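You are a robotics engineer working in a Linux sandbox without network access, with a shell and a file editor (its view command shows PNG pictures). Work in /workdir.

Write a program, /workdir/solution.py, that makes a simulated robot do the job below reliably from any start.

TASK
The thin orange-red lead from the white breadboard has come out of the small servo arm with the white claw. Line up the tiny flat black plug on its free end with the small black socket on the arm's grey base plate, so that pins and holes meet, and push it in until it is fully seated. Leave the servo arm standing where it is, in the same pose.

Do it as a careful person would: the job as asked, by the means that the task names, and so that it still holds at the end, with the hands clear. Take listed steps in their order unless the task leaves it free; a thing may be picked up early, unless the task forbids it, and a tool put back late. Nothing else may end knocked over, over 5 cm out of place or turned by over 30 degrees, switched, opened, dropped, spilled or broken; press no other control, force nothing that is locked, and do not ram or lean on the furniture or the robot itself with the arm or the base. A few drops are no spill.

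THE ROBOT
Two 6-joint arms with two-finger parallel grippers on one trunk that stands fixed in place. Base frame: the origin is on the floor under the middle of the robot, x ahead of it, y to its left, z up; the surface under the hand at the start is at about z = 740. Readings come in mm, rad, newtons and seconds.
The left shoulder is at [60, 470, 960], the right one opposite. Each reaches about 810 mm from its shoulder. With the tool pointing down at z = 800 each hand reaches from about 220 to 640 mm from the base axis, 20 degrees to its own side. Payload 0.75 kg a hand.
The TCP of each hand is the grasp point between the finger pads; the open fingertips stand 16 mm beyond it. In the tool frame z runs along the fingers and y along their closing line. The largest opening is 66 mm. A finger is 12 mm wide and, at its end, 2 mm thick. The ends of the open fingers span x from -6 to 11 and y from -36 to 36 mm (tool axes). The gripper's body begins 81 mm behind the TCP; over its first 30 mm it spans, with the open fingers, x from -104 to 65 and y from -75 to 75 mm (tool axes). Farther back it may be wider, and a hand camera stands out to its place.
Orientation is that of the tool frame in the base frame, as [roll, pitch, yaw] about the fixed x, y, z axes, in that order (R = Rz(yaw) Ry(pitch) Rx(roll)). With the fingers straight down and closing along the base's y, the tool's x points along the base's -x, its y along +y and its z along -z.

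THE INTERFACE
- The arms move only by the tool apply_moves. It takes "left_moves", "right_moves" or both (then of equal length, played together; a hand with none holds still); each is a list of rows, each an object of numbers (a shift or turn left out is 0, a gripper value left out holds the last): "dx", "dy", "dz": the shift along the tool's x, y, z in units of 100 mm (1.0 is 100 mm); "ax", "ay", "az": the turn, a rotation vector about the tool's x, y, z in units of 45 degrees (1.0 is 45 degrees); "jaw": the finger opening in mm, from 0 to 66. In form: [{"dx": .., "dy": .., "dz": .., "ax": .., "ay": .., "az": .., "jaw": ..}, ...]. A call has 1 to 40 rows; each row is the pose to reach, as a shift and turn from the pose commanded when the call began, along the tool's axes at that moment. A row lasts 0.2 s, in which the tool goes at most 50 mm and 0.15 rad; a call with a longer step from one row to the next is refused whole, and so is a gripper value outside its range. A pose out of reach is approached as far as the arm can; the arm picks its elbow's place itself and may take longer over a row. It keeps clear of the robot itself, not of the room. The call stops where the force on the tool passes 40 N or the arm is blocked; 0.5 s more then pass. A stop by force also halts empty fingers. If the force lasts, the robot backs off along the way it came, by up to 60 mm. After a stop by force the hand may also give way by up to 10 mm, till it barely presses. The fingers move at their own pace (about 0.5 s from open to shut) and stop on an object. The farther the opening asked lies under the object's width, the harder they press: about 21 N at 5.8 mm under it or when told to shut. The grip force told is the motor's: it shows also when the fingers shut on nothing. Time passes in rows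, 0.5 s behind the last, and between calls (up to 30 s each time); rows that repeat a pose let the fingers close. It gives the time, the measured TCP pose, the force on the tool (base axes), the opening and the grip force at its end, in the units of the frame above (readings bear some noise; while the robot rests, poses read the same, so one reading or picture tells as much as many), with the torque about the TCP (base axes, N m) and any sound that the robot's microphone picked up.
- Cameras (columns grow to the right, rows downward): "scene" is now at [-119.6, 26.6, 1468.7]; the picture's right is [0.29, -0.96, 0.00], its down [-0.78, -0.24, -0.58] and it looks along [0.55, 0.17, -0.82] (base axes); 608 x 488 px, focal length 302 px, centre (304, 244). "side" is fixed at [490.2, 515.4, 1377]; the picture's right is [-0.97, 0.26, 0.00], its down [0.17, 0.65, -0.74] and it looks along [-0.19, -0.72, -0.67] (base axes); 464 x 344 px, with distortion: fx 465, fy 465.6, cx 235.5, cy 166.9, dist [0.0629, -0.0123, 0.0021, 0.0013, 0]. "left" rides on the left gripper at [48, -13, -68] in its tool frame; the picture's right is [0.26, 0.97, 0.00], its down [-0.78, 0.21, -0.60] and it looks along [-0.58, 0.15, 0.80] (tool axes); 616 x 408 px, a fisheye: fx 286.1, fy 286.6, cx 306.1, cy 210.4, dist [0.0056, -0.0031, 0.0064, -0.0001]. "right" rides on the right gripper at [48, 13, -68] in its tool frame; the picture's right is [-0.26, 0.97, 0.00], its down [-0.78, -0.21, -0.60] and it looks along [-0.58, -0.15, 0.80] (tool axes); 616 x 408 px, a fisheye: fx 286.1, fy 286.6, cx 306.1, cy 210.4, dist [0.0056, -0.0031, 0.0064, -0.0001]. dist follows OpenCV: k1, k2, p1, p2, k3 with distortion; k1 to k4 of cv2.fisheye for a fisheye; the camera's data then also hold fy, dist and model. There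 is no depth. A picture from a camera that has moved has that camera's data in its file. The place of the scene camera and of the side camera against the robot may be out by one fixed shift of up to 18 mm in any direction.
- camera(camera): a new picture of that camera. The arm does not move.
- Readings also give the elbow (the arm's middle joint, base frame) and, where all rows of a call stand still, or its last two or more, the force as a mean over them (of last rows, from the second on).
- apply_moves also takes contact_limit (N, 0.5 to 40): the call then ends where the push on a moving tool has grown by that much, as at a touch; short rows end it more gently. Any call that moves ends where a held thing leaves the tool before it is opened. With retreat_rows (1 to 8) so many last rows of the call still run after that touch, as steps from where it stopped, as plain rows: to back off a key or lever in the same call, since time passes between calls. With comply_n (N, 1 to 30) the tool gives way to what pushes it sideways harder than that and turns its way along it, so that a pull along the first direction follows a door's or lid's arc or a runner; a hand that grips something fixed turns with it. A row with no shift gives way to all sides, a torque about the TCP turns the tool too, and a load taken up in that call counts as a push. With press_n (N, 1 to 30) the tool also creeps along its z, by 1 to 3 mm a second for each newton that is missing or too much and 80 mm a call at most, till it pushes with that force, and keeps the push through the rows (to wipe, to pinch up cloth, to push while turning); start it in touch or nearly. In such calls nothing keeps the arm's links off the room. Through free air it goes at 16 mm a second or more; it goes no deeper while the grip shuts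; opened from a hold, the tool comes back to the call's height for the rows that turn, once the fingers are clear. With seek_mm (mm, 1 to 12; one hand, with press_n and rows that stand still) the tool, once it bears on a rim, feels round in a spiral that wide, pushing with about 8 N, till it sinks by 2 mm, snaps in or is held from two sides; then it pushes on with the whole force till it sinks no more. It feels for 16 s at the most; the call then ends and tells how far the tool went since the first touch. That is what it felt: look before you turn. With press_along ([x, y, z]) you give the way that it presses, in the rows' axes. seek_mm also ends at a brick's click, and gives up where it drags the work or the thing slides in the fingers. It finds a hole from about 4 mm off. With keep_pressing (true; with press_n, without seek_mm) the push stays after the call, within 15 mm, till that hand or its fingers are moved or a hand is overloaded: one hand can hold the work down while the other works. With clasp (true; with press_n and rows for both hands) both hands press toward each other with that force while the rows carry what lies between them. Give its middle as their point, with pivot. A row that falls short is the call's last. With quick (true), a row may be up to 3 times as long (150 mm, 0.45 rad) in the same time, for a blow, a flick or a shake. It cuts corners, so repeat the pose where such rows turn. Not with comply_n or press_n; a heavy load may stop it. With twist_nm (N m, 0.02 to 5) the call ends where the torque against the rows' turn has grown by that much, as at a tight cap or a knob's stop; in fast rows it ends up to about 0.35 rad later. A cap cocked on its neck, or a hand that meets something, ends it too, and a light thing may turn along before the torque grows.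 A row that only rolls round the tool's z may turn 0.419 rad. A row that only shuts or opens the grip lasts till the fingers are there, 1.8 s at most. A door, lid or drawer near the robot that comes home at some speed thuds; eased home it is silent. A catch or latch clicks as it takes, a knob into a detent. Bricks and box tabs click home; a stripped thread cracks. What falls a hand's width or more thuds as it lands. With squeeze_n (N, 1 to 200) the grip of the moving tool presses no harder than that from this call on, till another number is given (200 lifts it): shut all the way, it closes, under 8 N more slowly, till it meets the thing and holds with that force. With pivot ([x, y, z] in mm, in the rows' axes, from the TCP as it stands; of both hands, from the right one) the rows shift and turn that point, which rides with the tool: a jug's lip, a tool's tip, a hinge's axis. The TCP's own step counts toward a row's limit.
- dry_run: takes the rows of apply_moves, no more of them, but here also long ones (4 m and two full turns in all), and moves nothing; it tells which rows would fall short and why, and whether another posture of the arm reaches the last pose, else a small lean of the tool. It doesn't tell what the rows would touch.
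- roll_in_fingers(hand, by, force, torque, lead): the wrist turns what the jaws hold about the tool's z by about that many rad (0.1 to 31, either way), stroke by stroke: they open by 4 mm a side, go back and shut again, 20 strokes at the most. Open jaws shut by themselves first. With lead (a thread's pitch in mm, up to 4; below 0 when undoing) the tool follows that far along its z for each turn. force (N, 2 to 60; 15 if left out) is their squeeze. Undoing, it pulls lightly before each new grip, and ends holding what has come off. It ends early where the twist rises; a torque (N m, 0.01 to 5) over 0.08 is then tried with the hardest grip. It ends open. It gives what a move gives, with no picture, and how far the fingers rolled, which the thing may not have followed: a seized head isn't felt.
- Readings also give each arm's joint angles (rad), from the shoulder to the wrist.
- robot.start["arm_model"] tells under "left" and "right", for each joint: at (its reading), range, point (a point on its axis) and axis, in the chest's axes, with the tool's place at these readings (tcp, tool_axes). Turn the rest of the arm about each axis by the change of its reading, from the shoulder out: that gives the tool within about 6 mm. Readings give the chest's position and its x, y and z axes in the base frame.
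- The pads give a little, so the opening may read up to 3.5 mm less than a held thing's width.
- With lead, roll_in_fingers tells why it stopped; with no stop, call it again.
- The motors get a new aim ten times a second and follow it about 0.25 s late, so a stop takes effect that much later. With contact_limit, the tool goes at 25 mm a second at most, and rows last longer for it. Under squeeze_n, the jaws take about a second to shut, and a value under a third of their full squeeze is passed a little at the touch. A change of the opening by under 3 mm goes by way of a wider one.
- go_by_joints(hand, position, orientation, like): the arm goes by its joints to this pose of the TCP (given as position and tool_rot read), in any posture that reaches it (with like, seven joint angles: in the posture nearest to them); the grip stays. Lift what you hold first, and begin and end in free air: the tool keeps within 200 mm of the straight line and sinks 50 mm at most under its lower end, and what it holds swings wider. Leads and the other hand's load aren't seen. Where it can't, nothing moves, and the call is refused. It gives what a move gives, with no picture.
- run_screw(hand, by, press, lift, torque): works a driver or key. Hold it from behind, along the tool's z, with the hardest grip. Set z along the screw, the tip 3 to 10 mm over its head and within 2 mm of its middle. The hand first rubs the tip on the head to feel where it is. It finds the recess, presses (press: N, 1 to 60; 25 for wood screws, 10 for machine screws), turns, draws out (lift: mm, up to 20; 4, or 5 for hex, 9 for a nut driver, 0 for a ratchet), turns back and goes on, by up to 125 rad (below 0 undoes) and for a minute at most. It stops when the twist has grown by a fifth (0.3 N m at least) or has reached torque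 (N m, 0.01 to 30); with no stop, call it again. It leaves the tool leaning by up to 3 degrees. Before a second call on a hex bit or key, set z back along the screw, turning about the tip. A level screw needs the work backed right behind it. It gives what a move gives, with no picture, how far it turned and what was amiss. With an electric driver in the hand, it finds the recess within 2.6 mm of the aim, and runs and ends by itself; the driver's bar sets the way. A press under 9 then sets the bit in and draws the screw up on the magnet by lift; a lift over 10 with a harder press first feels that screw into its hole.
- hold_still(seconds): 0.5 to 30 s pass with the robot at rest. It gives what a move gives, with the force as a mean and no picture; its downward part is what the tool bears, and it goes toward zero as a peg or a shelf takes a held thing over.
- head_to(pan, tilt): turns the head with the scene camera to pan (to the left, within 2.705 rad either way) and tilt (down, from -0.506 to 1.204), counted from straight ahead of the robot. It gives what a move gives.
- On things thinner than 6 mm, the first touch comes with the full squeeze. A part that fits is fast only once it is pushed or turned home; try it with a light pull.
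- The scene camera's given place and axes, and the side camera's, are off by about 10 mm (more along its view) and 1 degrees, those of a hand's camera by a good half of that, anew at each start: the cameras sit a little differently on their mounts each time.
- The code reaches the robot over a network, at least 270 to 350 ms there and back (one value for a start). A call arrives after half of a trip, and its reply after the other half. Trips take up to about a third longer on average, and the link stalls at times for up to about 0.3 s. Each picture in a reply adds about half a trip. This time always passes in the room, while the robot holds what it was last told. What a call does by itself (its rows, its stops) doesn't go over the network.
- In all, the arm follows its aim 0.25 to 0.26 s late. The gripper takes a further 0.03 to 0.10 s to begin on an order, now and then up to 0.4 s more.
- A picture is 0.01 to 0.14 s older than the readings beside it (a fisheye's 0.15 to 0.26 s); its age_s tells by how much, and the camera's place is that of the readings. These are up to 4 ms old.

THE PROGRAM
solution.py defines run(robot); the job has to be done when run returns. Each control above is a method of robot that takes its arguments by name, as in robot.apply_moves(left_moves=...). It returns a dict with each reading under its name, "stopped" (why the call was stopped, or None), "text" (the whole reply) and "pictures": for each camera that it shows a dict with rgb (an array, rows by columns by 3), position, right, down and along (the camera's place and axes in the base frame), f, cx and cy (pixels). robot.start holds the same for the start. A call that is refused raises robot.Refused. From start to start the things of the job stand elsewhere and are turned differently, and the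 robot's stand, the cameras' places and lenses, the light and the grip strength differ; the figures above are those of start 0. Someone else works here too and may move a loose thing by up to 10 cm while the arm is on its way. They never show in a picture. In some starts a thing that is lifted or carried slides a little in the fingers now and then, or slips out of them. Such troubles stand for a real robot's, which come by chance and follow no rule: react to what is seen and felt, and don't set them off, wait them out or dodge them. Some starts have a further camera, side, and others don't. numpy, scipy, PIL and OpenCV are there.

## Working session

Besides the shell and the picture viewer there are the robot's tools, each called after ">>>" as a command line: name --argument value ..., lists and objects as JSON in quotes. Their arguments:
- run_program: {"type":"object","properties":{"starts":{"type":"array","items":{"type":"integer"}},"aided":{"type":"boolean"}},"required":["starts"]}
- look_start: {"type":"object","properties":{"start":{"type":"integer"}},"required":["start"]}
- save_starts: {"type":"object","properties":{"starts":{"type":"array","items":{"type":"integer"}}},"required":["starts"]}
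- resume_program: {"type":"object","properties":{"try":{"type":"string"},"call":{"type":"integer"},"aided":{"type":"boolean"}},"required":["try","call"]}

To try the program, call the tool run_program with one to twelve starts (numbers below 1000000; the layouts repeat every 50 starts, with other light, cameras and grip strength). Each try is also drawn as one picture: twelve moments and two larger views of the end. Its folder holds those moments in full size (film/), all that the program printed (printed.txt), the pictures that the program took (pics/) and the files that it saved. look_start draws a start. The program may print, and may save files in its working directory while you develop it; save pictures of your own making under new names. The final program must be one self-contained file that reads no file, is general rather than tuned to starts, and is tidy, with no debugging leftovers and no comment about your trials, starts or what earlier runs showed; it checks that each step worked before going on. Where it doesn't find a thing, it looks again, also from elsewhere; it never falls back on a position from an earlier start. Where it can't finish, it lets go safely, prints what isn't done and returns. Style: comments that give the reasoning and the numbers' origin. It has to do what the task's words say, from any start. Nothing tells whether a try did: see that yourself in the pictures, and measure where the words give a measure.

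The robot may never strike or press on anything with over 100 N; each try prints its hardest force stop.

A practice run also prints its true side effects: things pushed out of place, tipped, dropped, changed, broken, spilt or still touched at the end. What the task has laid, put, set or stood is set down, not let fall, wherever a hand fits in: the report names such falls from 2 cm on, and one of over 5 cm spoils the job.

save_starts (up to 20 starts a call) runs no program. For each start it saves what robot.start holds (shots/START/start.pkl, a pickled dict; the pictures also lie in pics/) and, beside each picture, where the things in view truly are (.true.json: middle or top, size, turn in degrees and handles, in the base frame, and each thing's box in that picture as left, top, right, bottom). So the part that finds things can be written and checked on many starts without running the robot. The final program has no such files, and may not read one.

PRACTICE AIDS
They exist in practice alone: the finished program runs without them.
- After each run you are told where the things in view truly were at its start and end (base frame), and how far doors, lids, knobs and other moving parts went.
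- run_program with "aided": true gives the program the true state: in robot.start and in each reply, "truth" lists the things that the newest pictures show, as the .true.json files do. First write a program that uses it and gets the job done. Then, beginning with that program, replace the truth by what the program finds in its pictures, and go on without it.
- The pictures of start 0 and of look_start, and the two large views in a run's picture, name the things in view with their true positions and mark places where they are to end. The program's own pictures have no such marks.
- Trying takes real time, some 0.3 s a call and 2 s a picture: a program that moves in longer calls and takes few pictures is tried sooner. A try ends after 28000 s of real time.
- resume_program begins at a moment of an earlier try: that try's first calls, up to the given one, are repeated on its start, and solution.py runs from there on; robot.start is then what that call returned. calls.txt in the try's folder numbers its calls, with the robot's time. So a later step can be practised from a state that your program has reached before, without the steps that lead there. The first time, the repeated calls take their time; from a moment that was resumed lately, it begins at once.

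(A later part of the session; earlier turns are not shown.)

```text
truly, at the end (base frame, mm): servo lead rig plug middle [340.0, -58.0, 762.0], turned 16.0 degrees; servo claw rig middle [396.0, -62.0, 765.0], turned 18.0 degrees; crocodile clip middle [550.0, 262.0, 800.0], turned -142.0 degrees; pan wire middle [555.0, 265.0, 794.0]; stripboard middle [475.0, -695.0, 748.0], turned -84.0 degrees; claw wire middle [566.0, 244.0, 798.0]; test cube middle [650.0, -435.0, 748.0], turned -78.0 degrees; pliers middle [557.0, -715.0, 748.0], turned -94.0 degrees; breadboard middle [634.0, 271.0, 806.0], turned -142.0 degrees; weight disc middle [598.0, 263.0, 768.0], turned -102.0 degrees; fibreboard base plate middle [632.0, 351.0, 742.0], turned -113.0 degrees; screw dish middle [680.0, -510.0, 753.0], turned -90.0 degrees; knob board middle [522.0, 187.0, 760.0], turned -52.0 degrees; crocodile clip middle [608.0, 188.0, 793.0], turned -142.0 degrees; claw turntable middle [397.0, -65.0, 815.0], turned to 0.0 degrees (shut -75.0, open 75.0)
truly, parts that move: claw turntable turns from -75 (shut) to 75 (open) degrees: -0 at the start, -0 to -0 on the way, 0 at the end; claw boom turns from -25 (shut) to 50 (open) degrees: -0 at the start, -0.1 to -0 on the way, -0.1 at the end; claw wrist turns from -75 (shut) to 75 (open) degrees: 0 at the start, 0 to 0 on the way, 0 at the end; claw thumb turns from 0 (shut) to 35 (open) degrees: 17.5 at the start, 17.5 to 17.5 on the way, 17.5 at the end; pan knob turns from -150 (shut) to 150 (open) degrees: 0 at the start, 0 to 0 on the way, 0 at the end; claw finger turns from 0 (shut) to 35 (open) degrees: 17.5 at the start, 17.5 to 17.5 on the way, 17.5 at the end; claw knob turns from -150 (shut) to 150 (open) degrees: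 0 at the start, 0 to 0 on the way, 0 at the end; tilt knob turns from -150 (shut) to 150 (open) degrees: -50 at the start, -50 to -50 on the way, -50 at the end
stored s.pkl 29
[39] [281.3  58.8 745.4] yaw 165 tilt 1 46 grip 2.5 right w3 lean 22 open 17
   wound 0.00 est 404
  [71] ['heard: snap']
ins 0 -0.7 0 [ 0.2  0.7  0.1  0.2  0.1 -0.1] 2.1
END 92 203.4 TRUE [340.0, -58.0, 762.0] inrig [-52.   21.1  22. ] yaw 16.0 tilt 0

start 824: the program ran to its end; ended at 467 s after 215 calls; force stops 0; side effects: none; picture: runs/084_start824/film.png
truly, at the start (base frame, mm): servo lead rig plug middle [456.0, 176.0, 746.0], turned 36.0 degrees; servo claw rig middle [432.0, -114.0, 765.0], turned -159.0 degrees; claw boom middle [385.0, -122.0, 826.0], turned to -0.0 degrees (shut -25.0, open 50.0); claw finger middle [295.0, -145.0, 828.0], turned to 17.5 degrees (shut 0.0, open 35.0); claw wrist middle [336.0, -144.0, 815.0], turned to 0.0 degrees (shut -75.0, open 75.0); claw thumb middle [309.0, -182.0, 828.0], turned to 17.5 degrees (shut 0.0, open 35.0); claw turntable middle [431.0, -111.0, 815.0], turned to -0.0 degrees (shut -75.0, open 75.0); roll knob middle [494.0, 294.0, 769.0], turned to -0.0 degrees (shut -150.0, open 150.0); pan knob middle [474.0, 319.0, 769.0], turned to 0.0 degrees (shut -150.0, open 150.0); tilt knob middle [513.0, 269.0, 769.0], turned to -50.0 degrees (shut -150.0, open 150.0); claw knob middle [533.0, 244.0, 769.0], turned to 0.0 degrees (shut -150.0, open 150.0); knob board middle [522.0, 287.0, 760.0], turned -52.0 degrees; crocodile clip middle [550.0, 362.0, 800.0], turned -142.0 degrees; claw wire middle [566.0, 344.0, 798.0]; pan wire middle [555.0, 365.0, 794.0]; crocodile clip middle [609.0, 288.0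, 793.0], turned -142.0 degrees
truly, at the end (base frame, mm): servo lead rig plug middle [488.0, -115.0, 762.0], turned -158.0 degrees; servo claw rig middle [432.0, -114.0, 765.0], turned -159.0 degrees; crocodile clip middle [550.0, 362.0, 800.0], turned -142.0 degrees; stripboard middle [475.0, -595.0, 748.0], turned -84.0 degrees; pan knob middle [474.0, 319.0, 769.0], turned to 0.0 degrees (shut -150.0, open 150.0); pliers middle [557.0, -616.0, 748.0], turned -94.0 degrees; claw thumb middle [309.0, -182.0, 828.0], turned to 17.5 degrees (shut 0.0, open 35.0); tilt knob middle [513.0, 269.0, 769.0], turned to -50.0 degrees (shut -150.0, open 150.0); weight disc middle [599.0, 363.0, 768.0], turned -102.0 degrees; breadboard middle [634.0, 371.0, 806.0], turned -142.0 degrees; knob board middle [522.0, 287.0, 760.0], turned -52.0 degrees; crocodile clip middle [608.0, 288.0, 793.0], turned -142.0 degrees; fibreboard base plate middle [632.0, 450.0, 742.0], turned -113.0 degrees; claw knob middle [533.0, 244.0, 769.0], turned to 0.0 degrees (shut -150.0, open 150.0); claw wrist middle [336.0, -144.0, 815.0], turned to 0.1 degrees (shut -75.0, open 75.0); claw finger middle [295.0, -145.0, 828.0], turned to 17.5 degrees (shut 0.0, open 35.0)
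truly, parts that move: claw boom turns from -25 (shut) to 50 (open) degrees: -0 at the start, -0.2 to -0 on the way, -0.2 at the end; claw finger turns from 0 (shut) to 35 (open) degrees: 17.5 at the start, 17.5 to 17.5 on the way, 17.5 at the end; claw wrist turns from -75 (shut) to 75 (open) degrees: 0 at the start, 0 to 0.1 on the way, 0.1 at the end; claw thumb turns from 0 (shut) to 35 (open) degrees: 17.5 at the start, 17.5 to 17.5 on the way, 17.5 at the end; claw turntable turns from -75 (shut) to 75 (open) degrees: -0 at the start, -0 to -0 on the way, -0 at the end; roll knob turns from -150 (shut) to 150 (open) degrees: -0 at the start, -0 to -0 on the way, -0 at the end; pan knob turns from -150 (shut) to 150 (open) degrees: 0 at the start, 0 to 0 on the way, 0 at the end; tilt knob turns from -150 (shut) to 150 (open) degrees: -50 at the start, -50 to -50 on the way, -50 at the end
stored s.pkl 30
[42] [459.4 172.7 746.3] yaw 37 tilt 0 46 grip none
aim [-0. -1.  0.] 1.0
lead 1.1 1.0
dragged 5.39 left [  -7.5 -138. ] 50.0
[78] [419.6  35.7 746. ] yaw 123 tilt 6 46 grip 0.9 right w3 lean 47 open 14
   wound 0.00 est 499
  [111] ['heard: snap']
ins 0 -0.7 0 [ 0.5 -0.6 -0.4 -0.2  0.   0.2] 2.1
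  [118] ['heard: pop']
[128] the plug came out again when it was let go @attempt<run<run<<module>
[142] close views show no plug near [ 488. -116.  750.] @inspect<new<find_plug<attempt
[148] no lead runs toward [ 488. -116.  750.] @find_lead<find_plug<attempt<run
[159] [485.5  61.6 746.6] yaw 74 tilt 27 46 grip 1.9 right w3 lean 28 open 11
   wound 0.00 est 499
slack 11.97
  [193] ['heard: snap']
ins 0 0 0 [-0.3 -0.4  0.4 -0.2  0.2 -0.2] 2.1
The socket lies at the end of the lead's reach, so the breadboard may have been drawn along.
END 215 466.8 TRUE [488.0, -115.0, 762.0] inrig [-51.9  21.   22. ] yaw -158.0 tilt 0

start 874: the program ran to its end; ended at 467 s after 218 calls; force stops 0; side effects: none; picture: runs/084_start874/film.png
truly, at the start (base frame, mm): servo lead rig plug middle [456.0, 176.0, 746.0], turned 36.0 degrees; servo claw rig middle [432.0, -114.0, 765.0], turned -159.0 degrees; claw finger middle [295.0, -145.0, 828.0], turned to 17.5 degrees (shut 0.0, open 35.0); claw thumb middle [309.0, -182.0, 828.0], turned to 17.5 degrees (shut 0.0, open 35.0); claw wrist middle [336.0, -144.0, 815.0], turned to 0.0 degrees (shut -75.0, open 75.0); claw boom middle [385.0, -122.0, 826.0], turned to -0.0 degrees (shut -25.0, open 50.0); roll knob middle [494.0, 294.0, 769.0], turned to -0.0 degrees (shut -150.0, open 150.0); claw turntable middle [431.0, -111.0, 815.0], turned to -0.0 degrees (shut -75.0, open 75.0); tilt knob middle [513.0, 269.0, 769.0], turned to -50.0 degrees (shut -150.0, open 150.0); pan knob middle [474.0, 319.0, 769.0], turned to 0.0 degrees (shut -150.0, open 150.0); knob board middle [522.0, 287.0, 760.0], turned -52.0 degrees; crocodile clip middle [550.0, 362.0, 800.0], turned -142.0 degrees; claw wire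 middle [566.0, 344.0, 798.0]; servo lead middle [585.0, 226.0, 758.0]; pan wire middle [555.0, 365.0, 794.0]; crocodile clip middle [609.0, 288.0, 793.0], turned -142.0 degrees
truly, at the end (base frame, mm): servo lead rig plug middle [488.0, -116.0, 762.0], turned -159.0 degrees; servo claw rig middle [432.0, -115.0, 765.0], turned -160.0 degrees; crocodile clip middle [550.0, 361.0, 800.0], turned -142.0 degrees; stripboard middle [475.0, -595.0, 748.0], turned -84.0 degrees; pan wire middle [555.0, 365.0, 794.0]; pan knob middle [474.0, 319.0, 769.0], turned to 0.0 degrees (shut -150.0, open 150.0); roll knob middle [494.0, 294.0, 769.0], turned to -0.0 degrees (shut -150.0, open 150.0); pliers middle [557.0, -616.0, 748.0], turned -94.0 degrees; claw thumb middle [309.0, -182.0, 828.0], turned to 17.5 degrees (shut 0.0, open 35.0); tilt wire middle [599.0, 330.0, 801.0]; tilt knob middle [513.0, 269.0, 769.0], turned to -50.0 degrees (shut -150.0, open 150.0); weight disc middle [599.0, 363.0, 768.0], turned -102.0 degrees; breadboard middle [634.0, 371.0, 806.0], turned -142.0 degrees; knob board middle [522.0, 287.0, 760.0], turned -52.0 degrees; crocodile clip middle [608.0, 287.0, 793.0], turned -142.0 degrees; fibreboard base plate middle [632.0, 450.0, 742.0], turned -113.0 degrees
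truly, parts that move: claw finger turns from 0 (shut) to 35 (open) degrees: 17.5 at the start, 17.5 to 17.5 on the way, 17.5 at the end; claw thumb turns from 0 (shut) to 35 (open) degrees: 17.5 at the start, 17.5 to 17.5 on the way, 17.5 at the end; claw wrist turns from -75 (shut) to 75 (open) degrees: 0 at the start, 0 to 0.1 on the way, 0.1 at the end; claw boom turns from -25 (shut) to 50 (open) degrees: -0 at the start, -0.2 to -0 on the way, -0.2 at the end; roll knob turns from -150 (shut) to 150 (open) degrees: -0 at the start, -0 to -0 on the way, -0 at the end; claw turntable turns from -75 (shut) to 75 (open) degrees: -0 at the start, -0 to -0 on the way, -0 at the end; tilt knob turns from -150 (shut) to 150 (open) degrees: -50 at the start, -50 to -50 on the way, -50 at the end; pan knob turns from -150 (shut) to 150 (open) degrees: 0 at the start, 0 to 0 on the way, 0 at the end
stored s.pkl 32
[42] [460.9 172.3 745. ] yaw 35 tilt 1 44 grip none
aim [0. 0. 0.] 1.0
lead 1.0 1.0
dragged 5.32 left [  -6.1 -137.6] 50.0
[78] [424.9  29.9 745.1] yaw 126 tilt 2 46 grip 0.9 right w3 lean 44 open 14
   wound 0.00 est 496
  [114] ['heard: snap']
ins 2.5 6 0 [ 1.1 -0.9 -0.1  0.1 -0.5 -0.1] 2.0
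  [121] ['heard: pop']
[131] the plug came out again when it was let go @attempt<run<run<<module>
[145] close views show no plug near [ 490. -119.  750.] @inspect<new<find_plug<attempt
[151] no lead runs toward [ 490. -119.  750.] @find_lead<find_plug<attempt<run
[162] [481.5  58.4 745.5] yaw 79 tilt 22 46 grip 2.4 right w3 lean 26 open 11
   wound 0.00 est 496
slack 11.97
  [196] ['heard: snap']
ins 0 0 0 [ 0.5  0.2 -0.3 -0.  -0.1 -0. ] 2.2
The socket lies at the end of the lead's reach, so the breadboard may have been drawn along.
END 218 467.0 TRUE [488.0, -116.0, 762.0] inrig [-52.3  20.1  22. ] yaw -159.0 tilt 0

start 831: the program ran to its end; ended at 496 s after 273 calls; force stops 0; side effects: none; picture: runs/084_start831/film.png
truly, at the start (base frame, mm): servo lead rig plug middle [477.0, 129.0, 746.0], turned 1.0 degrees; servo claw rig middle [481.0, -41.0, 765.0], turned -102.0 degrees; claw boom middle [462.0, -85.0, 826.0], turned to -0.0 degrees (shut -25.0, open 50.0); claw finger middle [432.0, -172.0, 828.0], turned to 17.5 degrees (shut 0.0, open 35.0); claw wrist middle [454.0, -138.0, 815.0], turned to 0.0 degrees (shut -75.0, open 75.0); claw turntable middle [477.0, -40.0, 815.0], turned to -0.0 degrees (shut -75.0, open 75.0); claw thumb middle [471.0, -181.0, 828.0], turned to 17.5 degrees (shut 0.0, open 35.0); pan knob middle [524.0, 319.0, 769.0], turned to 0.0 degrees (shut -150.0, open 150.0); roll knob middle [544.0, 294.0, 769.0], turned to -0.0 degrees (shut -150.0, open 150.0); tilt knob middle [563.0, 269.0, 769.0], turned to -50.0 degrees (shut -150.0, open 150.0); claw knob middle [583.0, 244.0, 769.0], turned to 0.0 degrees (shut -150.0, open 150.0); knob board middle [572.0, 287.0, 760.0], turned -52.0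 degrees; servo lead middle [603.0, 248.0, 761.0]; crocodile clip middle [600.0, 362.0, 800.0], turned -142.0 degrees; claw wire middle [616.0, 344.0, 798.0]; roll wire middle [603.0, 366.0, 793.0]
truly, at the end (base frame, mm): servo lead rig plug middle [511.0, 6.0, 762.0], turned -109.0 degrees; servo claw rig middle [480.0, -41.0, 765.0], turned -102.0 degrees; crocodile clip middle [600.0, 362.0, 800.0], turned -142.0 degrees; stripboard middle [525.0, -595.0, 748.0], turned -84.0 degrees; pan wire middle [605.0, 365.0, 794.0]; claw finger middle [434.0, -173.0, 827.0], turned to 17.5 degrees (shut 0.0, open 35.0); claw thumb middle [472.0, -180.0, 827.0], turned to 17.5 degrees (shut 0.0, open 35.0); tilt knob middle [563.0, 269.0, 769.0], turned to -50.0 degrees (shut -150.0, open 150.0); knob board middle [572.0, 287.0, 760.0], turned -52.0 degrees; pliers middle [607.0, -616.0, 748.0], turned -94.0 degrees; weight disc middle [649.0, 363.0, 768.0], turned -102.0 degrees; breadboard middle [684.0, 371.0, 806.0], turned -142.0 degrees; claw knob middle [583.0, 244.0, 769.0], turned to 0.0 degrees (shut -150.0, open 150.0); claw wrist middle [455.0, -137.0, 814.0], turned to 0.2 degrees (shut -75.0, open 75.0); crocodile clip middle [658.0, 288.0, 793.0], turned -142.0 degrees; fibreboard base plate middle [682.0, 451.0, 742.0], turned -113.0 degrees
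truly, parts that move: claw boom turns from -25 (shut) to 50 (open) degrees: -0 at the start, -0.5 to -0 on the way, -0.5 at the end; claw finger turns from 0 (shut) to 35 (open) degrees: 17.5 at the start, 17.5 to 17.5 on the way, 17.5 at the end; claw wrist turns from -75 (shut) to 75 (open) degrees: 0 at the start, 0 to 0.2 on the way, 0.2 at the end; claw turntable turns from -75 (shut) to 75 (open) degrees: -0 at the start, -0 to 0.2 on the way, 0.2 at the end; claw thumb turns from 0 (shut) to 35 (open) degrees: 17.5 at the start, 17.5 to 17.5 on the way, 17.5 at the end; pan knob turns from -150 (shut) to 150 (open) degrees: 0 at the start, 0 to 0 on the way, 0 at the end; roll knob turns from -150 (shut) to 150 (open) degrees: -0 at the start, -0 to -0 on the way, -0 at the end; tilt knob turns from -150 (shut) to 150 (open) degrees: -50 at the start, -50 to -50 on the way, -50 at the end
stored s.pkl 31
[41] [472.8 126.1 746.8] yaw 2 tilt 4 46 grip 1.9 left w12 lean 48 open 40
   wound 0.00 est 406
  [124] ['heard: snap']
ins 2.5 -1 5 [ 2.8  0.6 -1.1 -0.1 -5.2  0.1] 11.6
  [160] ['heard: pop']
[160] the display stays dark, so the pins have not met @attempt<run<run<<module>
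[184] [472.6 120.1 748.1] yaw 1 tilt 10 28 grip 2.7 left w12 lean 45 open 28
   wound 0.00 est 406
aim [-1. -0. -0.] 1.04
lead 0.8 1.0
dragged 3.53 left [-23.9  22.1] 0.0
[221] [440.5 126.8 747.3] yaw -21 tilt 4 46 grip 3.1 left w3 lean -34 open 14
   wound 0.00 est 406
  [251] ['heard: snap']
ins 0 0 0 [ 0.6 -0.1  0.2  0.2 -0.  -0.2] 2.1
END 273 495.8 TRUE [511.0, 6.0, 762.0] inrig [-52.4  20.6  22. ] yaw -109.0 tilt 0

start 881: the program ran to its end; ended at 513 s after 287 calls; force stops 0; side effects: none; picture: runs/084_start881/film.png
truly, at the start (base frame, mm): servo lead rig plug middle [477.0, 129.0, 746.0], turned 1.0 degrees; servo claw rig middle [481.0, -41.0, 765.0], turned -102.0 degrees; claw finger middle [432.0, -172.0, 828.0], turned to 17.5 degrees (shut 0.0, open 35.0); claw boom middle [462.0, -85.0, 826.0], turned to -0.0 degrees (shut -25.0, open 50.0); claw wrist middle [454.0, -138.0, 815.0], turned to 0.0 degrees (shut -75.0, open 75.0); claw turntable middle [477.0, -40.0, 815.0], turned to -0.0 degrees (shut -75.0, open 75.0); claw thumb middle [471.0, -181.0, 828.0], turned to 17.5 degrees (shut 0.0, open 35.0); knob board middle [572.0, 287.0, 760.0], turned -52.0 degrees; servo lead middle [603.0, 248.0, 761.0]; crocodile clip middle [600.0, 362.0, 800.0], turned -142.0 degrees; claw wire middle [616.0, 344.0, 798.0]; roll wire middle [603.0, 366.0, 793.0]; pan wire middle [605.0, 365.0, 794.0]; crocodile clip middle [659.0, 288.0, 793.0], turned -142.0 degrees; tilt wire middle [649.0, 330.0, 801.0]; weight disc middle [649.0, 363.0, 768.0], turned -102.0 degrees
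truly, at the end (base frame, mm): servo lead rig plug middle [512.0, 6.0, 762.0], turned -108.0 degrees; servo claw rig middle [481.0, -40.0, 765.0], turned -102.0 degrees; stripboard middle [525.0, -595.0, 748.0], turned -84.0 degrees; crocodile clip middle [600.0, 362.0, 800.0], turned -142.0 degrees; pan wire middle [605.0, 365.0, 794.0]; claw wire middle [616.0, 344.0, 798.0]; claw finger middle [436.0, -173.0, 829.0], turned to 17.5 degrees (shut 0.0, open 35.0); claw thumb middle [475.0, -180.0, 830.0], turned to 17.5 degrees (shut 0.0, open 35.0); pliers middle [607.0, -616.0, 748.0], turned -94.0 degrees; timer chip middle [663.0, 359.0, 804.0], turned -142.0 degrees; tilt wire middle [649.0, 330.0, 801.0]; knob board middle [572.0, 287.0, 760.0], turned -52.0 degrees; weight disc middle [649.0, 363.0, 768.0], turned -102.0 degrees; capacitor middle [674.0, 336.0, 814.0], turned -142.0 degrees; breadboard middle [684.0, 371.0, 806.0], turned -142.0 degrees; servo lead board plug middle [693.0, 367.0, 813.0], turned -142.0 degrees
truly, parts that move: claw finger turns from 0 (shut) to 35 (open) degrees: 17.5 at the start, 17.5 to 17.5 on the way, 17.5 at the end; claw boom turns from -25 (shut) to 50 (open) degrees: -0 at the start, -0.8 to 0.5 on the way, 0.4 at the end; claw wrist turns from -75 (shut) to 75 (open) degrees: 0 at the start, 0 to 0.3 on the way, 0.3 at the end; claw turntable turns from -75 (shut) to 75 (open) degrees: -0 at the start, -0.1 to 1.3 on the way, 1.3 at the end; claw thumb turns from 0 (shut) to 35 (open) degrees: 17.5 at the start, 17.5 to 17.5 on the way, 17.5 at the end; roll knob turns from -150 (shut) to 150 (open) degrees: -0 at the start, -0 to -0 on the way, -0 at the end; tilt knob turns from -150 (shut) to 150 (open) degrees: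 -50 at the start, -50 to -50 on the way, -50 at the end; pan knob turns from -150 (shut) to 150 (open) degrees: 0 at the start, 0 to 0 on the way, 0 at the end
stored s.pkl 31
[41] [474.4 125.8 746.4] yaw 1 tilt 5 34 grip 2.1 left w12 lean 49 open 40
   wound 0.00 est 389
  [124] ['heard: snap']
ins 0 -1 5 [ 0.8  0.3 -0.4  0.1 -4.8 -0.2] 11.4
[160] the display stays dark, so the pins have not met @attempt<run<run<<module>
  [161] ['heard: pop']
[182] close views show no plug near [508.  -0. 750.] @inspect<new<find_plug<attempt
aim [0. 0. 0.] 0.99
lead 0.2 1.0
dragged 3.89 left [-95.4 146.1] -0.0
[225] [415.  154.5 746.6] yaw -41 tilt 4 36 grip 2.8 left w3 lean 44 open 11
   wound 0.00 est 389
  [265] ['heard: snap']
ins 2.5 -0.7 0 [ 0.4  3.1  0.   0.3  0.1 -0.3] 2.2
END 287 513.1 TRUE [512.0, 6.0, 762.0] inrig [-51.4  20.8  22. ] yaw -108.0 tilt 0

start 813: the program ran to its end; ended at 509 s after 244 calls; force stops 0; side effects: none; picture: runs/084_start813/film.png
truly, at the start (base frame, mm): servo lead rig plug middle [334.0, -57.0, 747.0], turned 102.0 degrees; servo claw rig middle [459.0, -60.0, 765.0], turned -50.0 degrees; claw boom middle [482.0, -102.0, 826.0], turned to -0.0 degrees (shut -25.0, open 50.0); claw turntable middle [456.0, -62.0, 815.0], turned to -0.0 degrees (shut -75.0, open 75.0); claw finger middle [533.0, -179.0, 828.0], turned to 17.5 degrees (shut 0.0, open 35.0); claw wrist middle [518.0, -141.0, 815.0], turned to 0.0 degrees (shut -75.0, open 75.0); claw thumb middle [563.0, -154.0, 828.0], turned to 17.5 degrees (shut 0.0, open 35.0); servo lead middle [536.0, 91.0, 766.0]; pan knob middle [524.0, 219.0, 769.0], turned to 0.0 degrees (shut -150.0, open 150.0); tilt knob middle [563.0, 169.0, 769.0], turned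 to -50.0 degrees (shut -150.0, open 150.0); claw knob middle [583.0, 144.0, 769.0], turned to 0.0 degrees (shut -150.0, open 150.0); knob board middle [572.0, 187.0, 760.0], turned -52.0 degrees; crocodile clip middle [600.0, 262.0, 800.0], turned -142.0 degrees
truly, at the end (base frame, mm): servo lead rig plug middle [442.0, -7.0, 762.0], turned -56.0 degrees; servo claw rig middle [459.0, -60.0, 765.0], turned -50.0 degrees; crocodile clip middle [594.0, 263.0, 800.0], turned -148.0 degrees; stripboard middle [525.0, -695.0, 748.0], turned -84.0 degrees; roll wire middle [598.0, 265.0, 793.0]; pan wire middle [599.0, 264.0, 794.0]; claw finger middle [533.0, -179.0, 828.0], turned to 17.5 degrees (shut 0.0, open 35.0); claw wire middle [609.0, 243.0, 798.0]; claw wrist middle [518.0, -141.0, 815.0], turned to 0.0 degrees (shut -75.0, open 75.0); claw thumb middle [563.0, -154.0, 828.0], turned to 17.5 degrees (shut 0.0, open 35.0); pliers middle [607.0, -715.0, 748.0], turned -94.0 degrees; test cube middle [700.0, -435.0, 748.0], turned -78.0 degrees; tilt wire middle [640.0, 225.0, 802.0]; weight disc middle [649.0, 263.0, 768.0], turned -102.0 degrees; fibreboard base plate middle [682.0, 351.0, 742.0], turned -113.0 degrees; tilt knob middle [551.0, 171.0, 769.0], turned to -50.0 degrees (shut -150.0, open 150.0)
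truly, parts that move: claw boom turns from -25 (shut) to 50 (open) degrees: -0 at the start, -0.1 to -0 on the way, -0.1 at the end; claw turntable turns from -75 (shut) to 75 (open) degrees: -0 at the start, -0 to -0 on the way, -0 at the end; claw finger turns from 0 (shut) to 35 (open) degrees: 17.5 at the start, 17.5 to 17.5 on the way, 17.5 at the end; claw wrist turns from -75 (shut) to 75 (open) degrees: 0 at the start, 0 to 0 on the way, 0 at the end; claw thumb turns from 0 (shut) to 35 (open) degrees: 17.5 at the start, 17.5 to 17.5 on the way, 17.5 at the end; pan knob turns from -150 (shut) to 150 (open) degrees: 0 at the start, 0 to 0 on the way, -0 at the end; tilt knob turns from -150 (shut) to 150 (open) degrees: -50 at the start, -50 to -50 on the way, -50 at the end; claw knob turns from -150 (shut) to 150 (open) degrees: 0 at the start, 0 to 0 on the way, -0 at the end
stored s.pkl 30
[41] [335.  -57.8 746.4] yaw 101 tilt 8 26 grip 7.8 right w3 lean 16 open 14
   wound 1.00 est 344
aim [0. 0. 0.] 1.0
lead 1.1 1.0
dragged 7.34 right [-80.  101.8] -25.0
[80] [259.5  46.1 744.4] yaw 88 tilt 49 20 grip 9.7 left w12 lean 3 open 20
   wound 0.00 est 344
aim [1. 0. 0.] 0.99
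lead 0.7 1.0
dragged 2.16 left [-0.1 -4.6] 0.0
[116] [259.6  49.4 744.7] yaw 87 tilt 54 46 grip 10.4 left w12 lean -1 open 20
   wound 0.00 est 344
aim [0. 0. 0.] 1.0
lead 0.7 1.0
dragged 7.44 left [18.  53.9] 0.0
[153] [276.5 113.2 743.9] yaw 74 tilt 73 46 grip 8.3 left w12 lean 36 open 28
   wound 0.07 est 344
aim [0. 0. 0.] 1.0
lead 0.7 1.0
dragged 2.2 left [-1.4 -5. ] -0.0
[189] [276.4 126.3 747.2] yaw 63 tilt 13 41 grip 4.2 right w3 lean -36 open 25
   wound 0.00 est 344
  [223] ['heard: snap']
ins 0 -0.7 0 [ 0.   0.5  0.4  0.3  0.  -0.1] 2.2
END 244 508.4 TRUE [442.0, -7.0, 762.0] inrig [-51.5  21.   22. ] yaw -56.0 tilt 0

start 810: the program ran to its end; ended at 692 s after 324 calls; force stops 0; side effects: none; picture: runs/084_start810/film.png
truly, at the start (base frame, mm): servo lead rig plug middle [408.0, 172.0, 746.0], turned 26.0 degrees; servo claw rig middle [441.0, -59.0, 765.0], turned -17.0 degrees; claw turntable middle [440.0, -62.0, 815.0], turned to -0.0 degrees (shut -75.0, open 75.0); claw boom middle [483.0, -81.0, 826.0], turned to -0.0 degrees (shut -25.0, open 50.0); pan knob middle [524.0, 269.0, 769.0], turned to 0.0 degrees (shut -150.0, open 150.0); roll knob middle [544.0, 244.0, 769.0], turned to -0.0 degrees (shut -150.0, open 150.0); tilt knob middle [563.0, 219.0, 769.0], turned to -50.0 degrees (shut -150.0, open 150.0); claw wrist middle [535.0, -94.0, 815.0], turned to 0.0 degrees (shut -75.0, open 75.0); servo lead middle [572.0, 193.0, 765.0]; claw knob middle [583.0, 194.0, 769.0], turned to 0.0 degrees (shut -150.0, open 150.0); knob board middle [572.0, 237.0, 760.0], turned -52.0 degrees; crocodile clip middle [600.0, 312.0, 800.0], turned -142.0 degrees; claw finger middle [568.0, -118.0, 828.0], turned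 to 17.5 degrees (shut 0.0, open 35.0); claw wire middle [616.0, 294.0, 798.0]; roll wire middle [603.0, 316.0, 793.0]; pan wire middle [605.0, 315.0, 794.0]
truly, at the end (base frame, mm): servo lead rig plug middle [509.0, 89.0, 744.0], turned 18.0 degrees; servo claw rig middle [441.0, -59.0, 765.0], turned -17.0 degrees; crocodile clip middle [600.0, 312.0, 800.0], turned -142.0 degrees; pan knob middle [524.0, 269.0, 769.0], turned to -0.0 degrees (shut -150.0, open 150.0); roll wire middle [603.0, 316.0, 793.0]; pan wire middle [605.0, 315.0, 794.0]; stripboard middle [525.0, -645.0, 748.0], turned -84.0 degrees; claw wire middle [616.0, 294.0, 798.0]; roll knob middle [544.0, 244.0, 769.0], turned to -0.0 degrees (shut -150.0, open 150.0); tilt wire middle [649.0, 280.0, 801.0]; tilt knob middle [563.0, 219.0, 769.0], turned to -50.0 degrees (shut -150.0, open 150.0); weight disc middle [649.0, 313.0, 768.0], turned -102.0 degrees; pliers middle [607.0, -665.0, 748.0], turned -94.0 degrees; knob board middle [572.0, 237.0, 760.0], turned -52.0 degrees; breadboard middle [684.0, 321.0, 806.0], turned -142.0 degrees; fibreboard base plate middle [682.0, 401.0, 742.0], turned -113.0 degrees
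truly, parts that move: claw turntable turns from -75 (shut) to 75 (open) degrees: -0 at the start, -0 to -0 on the way, 0 at the end; claw boom turns from -25 (shut) to 50 (open) degrees: -0 at the start, -0.2 to -0 on the way, -0.2 at the end; pan knob turns from -150 (shut) to 150 (open) degrees: 0 at the start, 0 to 0 on the way, -0 at the end; roll knob turns from -150 (shut) to 150 (open) degrees: -0 at the start, -0 to -0 on the way, -0 at the end; tilt knob turns from -150 (shut) to 150 (open) degrees: -50 at the start, -50 to -50 on the way, -50 at the end; claw wrist turns from -75 (shut) to 75 (open) degrees: 0 at the start, 0 to 0.1 on the way, 0.1 at the end; claw knob turns from -150 (shut) to 150 (open) degrees: 0 at the start, 0 to 0 on the way, -0 at the end; claw finger turns from 0 (shut) to 35 (open) degrees: 17.5 at the start, 17.5 to 17.5 on the way, 17.5 at the end
stored s.pkl 30
[40] [406.5 172.5 745.6] yaw 25 tilt 1 46 grip 3.3 left w12 lean 39 open 40
   wound 0.06 est 433
  [80] ['heard: snap']
ins 2.5 -0.7 0 [ 1.8 -0.1  0.5 -0.  -0.1 -0.2] 11.0
  [115] ['heard: pop']
[116] the display stays dark, so the pins have not met @attempt<run<run<<module>
[140] [408.4 168.2 745.8] yaw -73 tilt 43 46 grip 4.5 left w12 lean 13 open 20
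   wound 0.00 est 433
aim [0. 0. 0.] 1.0
lead 0.2 1.0
dragged 2.31 left [-3.3 11.1] -0.0
[176] [407.9 166.4 744.9] yaw -77 tilt 42 31 grip 5.0 left w12 lean 14 open 20
   wound 0.00 est 433
aim [-0. -1.  0.] 1.0
lead 0.0 1.0
dragged 4.14 left [ 30.1 -54.8] 0.0
[217] [434.4 111.2 742.8] yaw -53 tilt 81 36 grip none
aim [-1.  0.  0.] 0.99
lead 0.2 1.0
dragged 4.74 left [-3.2  4.2] -0.0
[256] [439.8 104.5 744.2] yaw -63 tilt 73 33 grip none
aim [0. 0. 0.] 0.99
lead 1.4 1.0
dragged 5.02 left [64.5 -2.2] -25.0
[292] [506.4  91.6 744.2] yaw -63 tilt 86 46 grip none
aim [ 0. -1. -0.] 1.0
lead 0.1 1.0
dragged 6.74 left [-0.5  1.1] -0.0
Not done: the plug is not in its socket.
END 324 691.7 TRUE [509.0, 89.0, 744.0] inrig [ 21.8 161.4   4. ] yaw 18.0 tilt 88

start 829: the program ran to its end; ended at 191 s after 93 calls; force stops 0; side effects: none; picture: runs/084_start829/film.png
truly, at the start (base frame, mm): servo lead rig plug middle [301.0, 197.0, 746.0], turned 109.0 degrees; servo claw rig middle [319.0, 34.0, 765.0], turned -79.0 degrees; claw boom middle [319.0, -14.0, 826.0], turned to -0.0 degrees (shut -25.0, open 50.0); claw thumb middle [365.0, -98.0, 828.0], turned to 17.5 degrees (shut 0.0, open 35.0); claw finger middle [327.0, -106.0, 828.0], turned to 17.5 degrees (shut 0.0, open 35.0); claw wrist middle [332.0, -65.0, 815.0], turned to 0.0 degrees (shut -75.0, open 75.0); claw turntable middle [315.0, 33.0, 815.0], turned to -0.0 degrees (shut -75.0, open 75.0); pan knob middle [474.0, 319.0, 769.0], turned to 0.0 degrees (shut -150.0, open 150.0); roll knob middle [494.0, 294.0, 769.0], turned to -0.0 degrees (shut -150.0, open 150.0); tilt knob middle [513.0, 269.0, 769.0], turned to -50.0 degrees (shut -150.0, open 150.0); servo lead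 middle [512.0, 237.0, 764.0]; crocodile clip middle [550.0, 362.0, 800.0], turned -142.0 degrees; knob board middle [522.0, 287.0, 760.0], turned -52.0 degrees; claw wire middle [566.0, 344.0, 798.0]; roll wire middle [553.0, 366.0, 793.0]; pan wire middle [555.0, 365.0, 794.0]
truly, at the end (base frame, mm): servo lead rig plug middle [329.0, 89.0, 762.0], turned -79.0 degrees; servo claw rig middle [319.0, 34.0, 765.0], turned -79.0 degrees; crocodile clip middle [550.0, 362.0, 800.0], turned -142.0 degrees; pan wire middle [555.0, 365.0, 794.0]; stripboard middle [475.0, -595.0, 748.0], turned -84.0 degrees; claw wire middle [566.0, 344.0, 798.0]; tilt wire middle [599.0, 330.0, 801.0]; pliers middle [557.0, -616.0, 748.0], turned -94.0 degrees; weight disc middle [599.0, 363.0, 768.0], turned -102.0 degrees; knob board middle [522.0, 287.0, 760.0], turned -52.0 degrees; breadboard middle [634.0, 371.0, 806.0], turned -142.0 degrees; crocodile clip middle [609.0, 288.0, 793.0], turned -142.0 degrees; servo lead middle [511.0, 228.0, 767.0]; fibreboard base plate middle [632.0, 451.0, 742.0], turned -113.0 degrees; test cube middle [650.0, -335.0, 748.0], turned -78.0 degrees; screw dish middle [680.0, -410.0, 753.0], turned -90.0 degrees
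truly, parts that move: claw boom turns from -25 (shut) to 50 (open) degrees: -0 at the start, -0.1 to -0 on the way, -0.1 at the end; claw thumb turns from 0 (shut) to 35 (open) degrees: 17.5 at the start, 17.5 to 17.5 on the way, 17.5 at the end; claw finger turns from 0 (shut) to 35 (open) degrees: 17.5 at the start, 17.5 to 17.5 on the way, 17.5 at the end; claw wrist turns from -75 (shut) to 75 (open) degrees: 0 at the start, 0 to 0 on the way, 0 at the end; claw turntable turns from -75 (shut) to 75 (open) degrees: -0 at the start, -0 to -0 on the way, -0 at the end; pan knob turns from -150 (shut) to 150 (open) degrees: 0 at the start, 0 to 0 on the way, 0 at the end; roll knob turns from -150 (shut) to 150 (open) degrees: -0 at the start, -0 to -0 on the way, -0 at the end; tilt knob turns from -150 (shut) to 150 (open) degrees: -50 at the start, -50 to -50 on the way, -50 at the end
stored s.pkl 33
[43] [304.  198.3 745.5] yaw 109 tilt 1 33 grip 0.9 left w12 lean -16 open 20
   wound 0.00 est 394
  [72] ['heard: snap']
ins 0 1 0 [ 0.1 -0.5  0.6 -0.1 -0.1  0.1] 11.4
END 93 191.2 TRUE [329.0, 89.0, 762.0] inrig [-52.1  20.3  22. ] yaw -79.0 tilt 0

start 821: the program ran to its end; ended at 197 s after 92 calls; force stops 0; side effects: none; picture: runs/084_start821/film.png
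truly, at the start (base frame, mm): servo lead rig plug middle [386.0, 103.0, 746.0], turned 165.0 degrees; servo claw rig middle [362.0, 3.0, 765.0], turned 154.0 degrees; claw turntable middle [364.0, 6.0, 815.0], turned to -0.0 degrees (shut -75.0, open 75.0); claw boom middle [324.0, 31.0, 826.0], turned to -0.0 degrees (shut -25.0, open 50.0); claw wrist middle [274.0, 52.0, 815.0], turned to 0.0 degrees (shut -75.0, open 75.0); claw thumb middle [228.0, 45.0, 828.0], turned to 17.5 degrees (shut 0.0, open 35.0); claw finger middle [245.0, 80.0, 828.0], turned to 17.5 degrees (shut 0.0, open 35.0); servo lead middle [595.0, 179.0, 760.0]; knob board middle [572.0, 237.0, 760.0], turned -52.0 degrees
truly, at the end (base frame, mm): servo lead rig plug middle [399.0, -38.0, 762.0], turned 149.0 degrees; servo claw rig middle [361.0, 3.0, 765.0], turned 154.0 degrees; stripboard middle [525.0, -645.0, 748.0], turned -84.0 degrees; pliers middle [607.0, -666.0, 748.0], turned -94.0 degrees; weight disc middle [649.0, 313.0, 768.0], turned -102.0 degrees; knob board middle [572.0, 237.0, 760.0], turned -52.0 degrees; breadboard middle [684.0, 321.0, 806.0], turned -142.0 degrees; fibreboard base plate middle [682.0, 400.0, 742.0], turned -113.0 degrees; test cube middle [700.0, -385.0, 748.0], turned -78.0 degrees; crocodile clip middle [658.0, 238.0, 793.0], turned -142.0 degrees; screw dish middle [730.0, -460.0, 753.0], turned -90.0 degrees; claw finger middle [245.0, 81.0, 828.0], turned to 17.5 degrees (shut 0.0, open 35.0)
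truly, parts that move: claw turntable turns from -75 (shut) to 75 (open) degrees: -0 at the start, -0 to -0 on the way, 0 at the end; claw boom turns from -25 (shut) to 50 (open) degrees: -0 at the start, -0.2 to -0 on the way, -0.2 at the end; claw wrist turns from -75 (shut) to 75 (open) degrees: 0 at the start, 0 to 0.1 on the way, 0.1 at the end; claw thumb turns from 0 (shut) to 35 (open) degrees: 17.5 at the start, 17.5 to 17.5 on the way, 17.5 at the end; claw finger turns from 0 (shut) to 35 (open) degrees: 17.5 at the start, 17.5 to 17.5 on the way, 17.5 at the end; pan knob turns from -150 (shut) to 150 (open) degrees: 0 at the start, 0 to 0 on the way, 0 at the end; roll knob turns from -150 (shut) to 150 (open) degrees: -0 at the start, -0 to -0 on the way, -0 at the end; claw knob turns from -150 (shut) to 150 (open) degrees: 0 at the start, 0 to 0 on the way, 0 at the end
stored s.pkl 31
[41] [380.8 102.  745.2] yaw 165 tilt 1 46 grip 4.2 left w3 lean 48 open 11
   wound 0.66 est 417
slack 1.75
socket [ 0.6  0.2 -0.2] [ 0.4 -0.5  0. ] 0.54
  [71] ['heard: snap']
ins 0 1 0 [ 0.1  0.1 -0.1  0.2 -0.2 -0. ] 2.1
END 92 197.2 TRUE [399.0, -38.0, 762.0] inrig [-52.1  20.2  22. ] yaw 149.0 tilt 0
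```

```bash
cd /workdir/runs; for r in 084_start831 084_start881 084_start810; do echo == $r; grep -v "ins \|moved" $r/detail.txt | head -24 | cut -c1-220; grep cyan $r/detail.txt; done; cd /workdir/dev; cat t_pop.py; cat strip.py
```

```text
== 084_start831
41 arch -6.089020617998631 [472.8 126.1 746.8] yaw 2 tilt 4 TRUE [477.0, 129.0, 746.0] inrig [-165.5  -39.3    6. ] yaw 1.0 tilt 3
45 approach [ 0.26 -0.17  0.1 ] [-0.14 -3.1   0.25] 0.9836065573770492
47 approach [-0.39  0.27  0.28] [-0.22 -2.93 -0.47] 0.9836065573770492
49 approach [-0.9   1.23 -0.01] [-0.28 -2.6  -0.53] 0.9836065573770492
58 held 11.4 [-0.87  0.18 -0.45] [ 0.03 -0.02 -3.01] 0.8469827586206897
58 held [458.1 128.1 759.3] yaw 3 tilt 7 TRUE [462.0, 131.0, 758.0] inrig [-164.3  -54.3   18. ] yaw 14.0 tilt 1
59 seat 0.8507991784825808 [0. 0. 0. 0. 0. 6.]
61 held 11.4 [0.11 0.08 0.13] [-0.34 -0.76 -0.7 ] 0.9127134724857685
61 held [495.4  44.7 767.5] yaw -55 tilt 33 TRUE [499.0, 48.0, 767.0] inrig [-90.8  -0.9  27. ] yaw -47.0 tilt 40
61 seat 0.934211139847355 [0. 0. 0. 0. 0. 6.]
64 socket [-0.4   0.43  1.54] [0.14 0.17 0.31] 0.7651006711409396
64 hover [-58.8  23.3  31.7] yaw 6 tilt 0 TRUE [516.0, 12.0, 772.0] inrig [-59.1  23.2  32. ] yaw -85.0 tilt 8
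145 cyan 0.0
147 cyan 0.0
149 cyan 0.0
184 arch -6.152113891934141 [472.6 120.1 748.1] yaw 1 tilt 10 TRUE [477.0, 123.0, 747.0] inrig [-159.8  -37.     7. ] yaw 0.0 tilt 9
190 aim [-1. -0. -0.] 1.0350126266479491
202 lead 0.8 1.0
202 dragged 3.5323839362101 left [-23.95  22.11] 0.0
221 arch -6.306434823626534 [440.5 126.8 747.3] yaw -21 tilt 4 TRUE [444.0, 130.0, 746.0] inrig [-159.8  -70.8    6. ] yaw -22.0 tilt 3
225 approach [-0.84  0.99 -0.14] [ 0.16 -0.79  0.39] 0.9791666666666666
227 approach [-1.3   0.01  1.92] [-0.29 -1.04  0.08] 0.9787234042553191
229 approach [-1.43  0.29  1.82] [ 0.22 -0.98  0.2 ] 0.9791666666666666
238 held 2.1 [0.61 0.03 0.17] [ 0.11 -0.41  0.05] 0.8173076923076923
145 cyan 0.0
147 cyan 0.0
149 cyan 0.0
272 cyan 146.7300419257985
== 084_start881
41 arch -6.209831279465675 [474.4 125.8 746.4] yaw 1 tilt 5 TRUE [477.0, 129.0, 746.0] inrig [-165.5  -39.3    6. ] yaw 1.0 tilt 3
45 approach [ 1.91 -1.33  0.41] [-1.14 -3.21  0.12] 0.9836065573770492
47 approach [ 1.05 -0.76  1.09] [-1.3  -2.75 -0.59] 0.9838709677419355
49 approach [ 1.53 -0.5   1.21] [-1.22 -2.23 -1.43] 0.9838709677419355
58 held 11.4 [-1.98  0.25 -0.98] [-0.59 -0.53 -0.12] 0.9043778801843319
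58 held [461.7 125.4 761.3] yaw 0 tilt 8 TRUE [462.0, 129.0, 760.0] inrig [-162.3  -53.9   20. ] yaw 12.0 tilt 1
59 seat 1.0070962802099477 [0. 0. 0. 0. 0. 6.]
61 held 11.4 [0.09 0.05 0.18] [-0.28 -0.58 -0.73] 0.8636363636363635
61 held [487.6  48.8 770.3] yaw -58 tilt 33 TRUE [491.0, 53.0, 771.0] inrig [-94.   -9.8  31. ] yaw -43.0 tilt 41
61 seat 1.0877831499482475 [0. 0. 0. 0. 0. 6.]
64 socket [-0.01  0.01  1.17] [0.19 0.05 0.03] 0.7759562841530054
64 hover [-58.8  21.3  31.7] yaw 6 tilt 0 TRUE [515.0, 14.0, 772.0] inrig [-60.9  21.8  32. ] yaw -84.0 tilt 8
145 cyan 0.0
147 cyan 0.0
149 cyan 0.0
194 aim [0. 0. 0.] 0.9884250428941515
206 lead 0.2 1.0
206 dragged 3.8873463861874216 left [-95.43 146.09] -0.0
225 arch -6.304717105283919 [415.  154.5 746.6] yaw -41 tilt 4 TRUE [417.0, 159.0, 746.0] inrig [-181.3 -104.     6. ] yaw -41.0 tilt 4
229 approach [-0.24  2.61 -0.56] [1.   0.61 2.15] 0.98
231 approach [ 0.98  3.72 -1.24] [ 0.44 -0.12  0.76] 0.9814814814814815
233 approach [ 0.33  4.17 -0.95] [-0.11 -0.04  0.67] 0.9818181818181818
242 held 2.2 [ 0.06  0.29 -1.63] [-0.08  2.    1.27] 0.8304347826086957
242 held [405.6 149.6 761.3] yaw -41 tilt 2 TRUE [408.0, 152.0, 761.0] inrig [-172.6 -111.3   21. ] yaw -41.0 tilt 0
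145 cyan 0.0
147 cyan 0.0
149 cyan 0.0
286 cyan 198.88638629370726
== 084_start810
40 arch -6.958500275893061 [406.5 172.5 745.6] yaw 25 tilt 1 TRUE [408.0, 172.0, 746.0] inrig [-99.1 211.3   6. ] yaw 26.0 tilt 1
44 approach [ 0.12  0.46 -0.2 ] [ 2.37 -3.45  0.26] 0.9836065573770492
46 approach [-0.08  0.73  0.87] [ 2.09 -3.33  0.05] 0.9836065573770492
48 approach [ 0.43 -0.15  1.35] [ 2.12 -3.12  0.23] 0.9841269841269841
57 held 11.0 [-1.15  0.   -0.64] [-0.81 -0.52  3.99] 0.6657824933687002
57 held [397.3 165.9 760.6] yaw 23 tilt 5 TRUE [399.0, 165.0, 760.0] inrig [-105.7  201.9   20. ] yaw 4.0 tilt 5
58 seat 0.0 [0. 0. 0. 0. 0. 0.]
60 held 11.0 [0.14 0.   0.09] [-1.09 -0.11  1.69] 0.725
60 held [391.9   4.7 768.2] yaw -12 tilt 3 TRUE [393.0, 4.0, 768.0] inrig [-64.3  46.2  28. ] yaw -30.0 tilt 3
60 seat 0.0 [0. 0. 0. 0. 0. 0.]
63 socket [-0.42 -0.91  0.64] [-0.03  0.15  0.47] 0.7121212121212122
63 hover [-58.4  23.1  28.7] yaw -0 tilt 0 TRUE [391.0, -20.0, 769.0] inrig [-59.2  22.7  29. ] yaw -35.0 tilt 5
101 cyan 0.0
103 cyan 0.0
105 cyan 0.0
140 arch -2.8333529734959484 [408.4 168.2 745.8] yaw -73 tilt 43 TRUE [410.0, 167.0, 745.0] inrig [-95.7 207.1   5. ] yaw -74.0 tilt 44
145 aim [0. 0. 0.] 1.0
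157 lead 0.2 1.0
157 dragged 2.3135010961115188 left [-3.33 11.12] -0.0
176 arch -2.6105622775838127 [407.9 166.4 744.9] yaw -77 tilt 42 TRUE [409.0, 165.0, 745.0] inrig [-96.1 204.9   5. ] yaw -76.0 tilt 43
181 aim [-0. -1.  0.] 0.9985992908477783
193 lead 0.0 1.0
193 dragged 4.140123801244367 left [ 30.1  -54.76] 0.0
217 arch -2.9577879383045227 [434.4 111.2 742.8] yaw -53 tilt 81 TRUE [435.0, 110.0, 743.0] inrig [-55.1 159.9   3. ] yaw -53.0 tilt 80
101 cyan 0.0
103 cyan 0.0
105 cyan 0.0
from lib import *
np.set_printoptions(precision=1,suppress=True,linewidth=200)
for a in sys.argv[1:]:
    name,r=a.split(':'); n0,n1=map(int,r.split('-')); L,M=run_(name); B=jobof(name); first=None
    for m in M:
        if n0<=m['n']<=n1:
            A=B.arms[HANDS.index(m['hand'])]; T=inv(B.rig@SEAT)@A.true_pose(m['q'])@pose(FINGERTIP)
            if first is None: first=T
            p=m['truth']['servo lead rig plug']
            print(m['n'],m['tag'],'tip',T[:3,3],np.degrees(Rotation.from_matrix(T[:3,:3]@first[:3,:3].T).as_rotvec()),'w',m['w'],'F',np.array(m['F']),'plug',apply(inv(rigof(m['truth'])),p['centre'])-[-52,21,22],p['yaw'],p['tilt'])
from lib import *
# strip.py run:n0-n1 ... : hand pictures round the fingertips, and the plug's true course
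ims=[]
for a in sys.argv[1:]:
    name,r=a.split(':'); n0,n1=map(int,r.split('-')); L,M=run_(name)
    for e in L:
        if e['cam']!='scene' and n0<=e['n']<=n1 and e['tag']!='view_of':
            v=getview(e); p=e['truth']['servo lead rig plug']; c=v.pixels(apply(inv(e['mount']),FINGERTIP)).astype(int)
            im=show(v,k=1.25,crop=(c[0]-100,c[1]-100,c[0]+100,c[1]+70),g=0.7); cv2.putText(im,f"{name[-3:]} {e['n']} {e['tag']} y{p['yaw']:.0f} t{p['tilt']}",(2,12),0,0.45,(255,0,0),1); ims.append(im)
    last=None
    for m in M:
        if n0<=m['n']<=n1:
            p=m['truth']['servo lead rig plug']; s=f"w{m['w']:.0f} {np.array(p['centre'],int).tolist()} {p['yaw']:.0f} {p['tilt']}"
            if s!=last: print(m['n'],m['tag'][0],s,end='; ')
            last=s
    print()
if ims: mont(ims,5,'/tmp/a.png')
```

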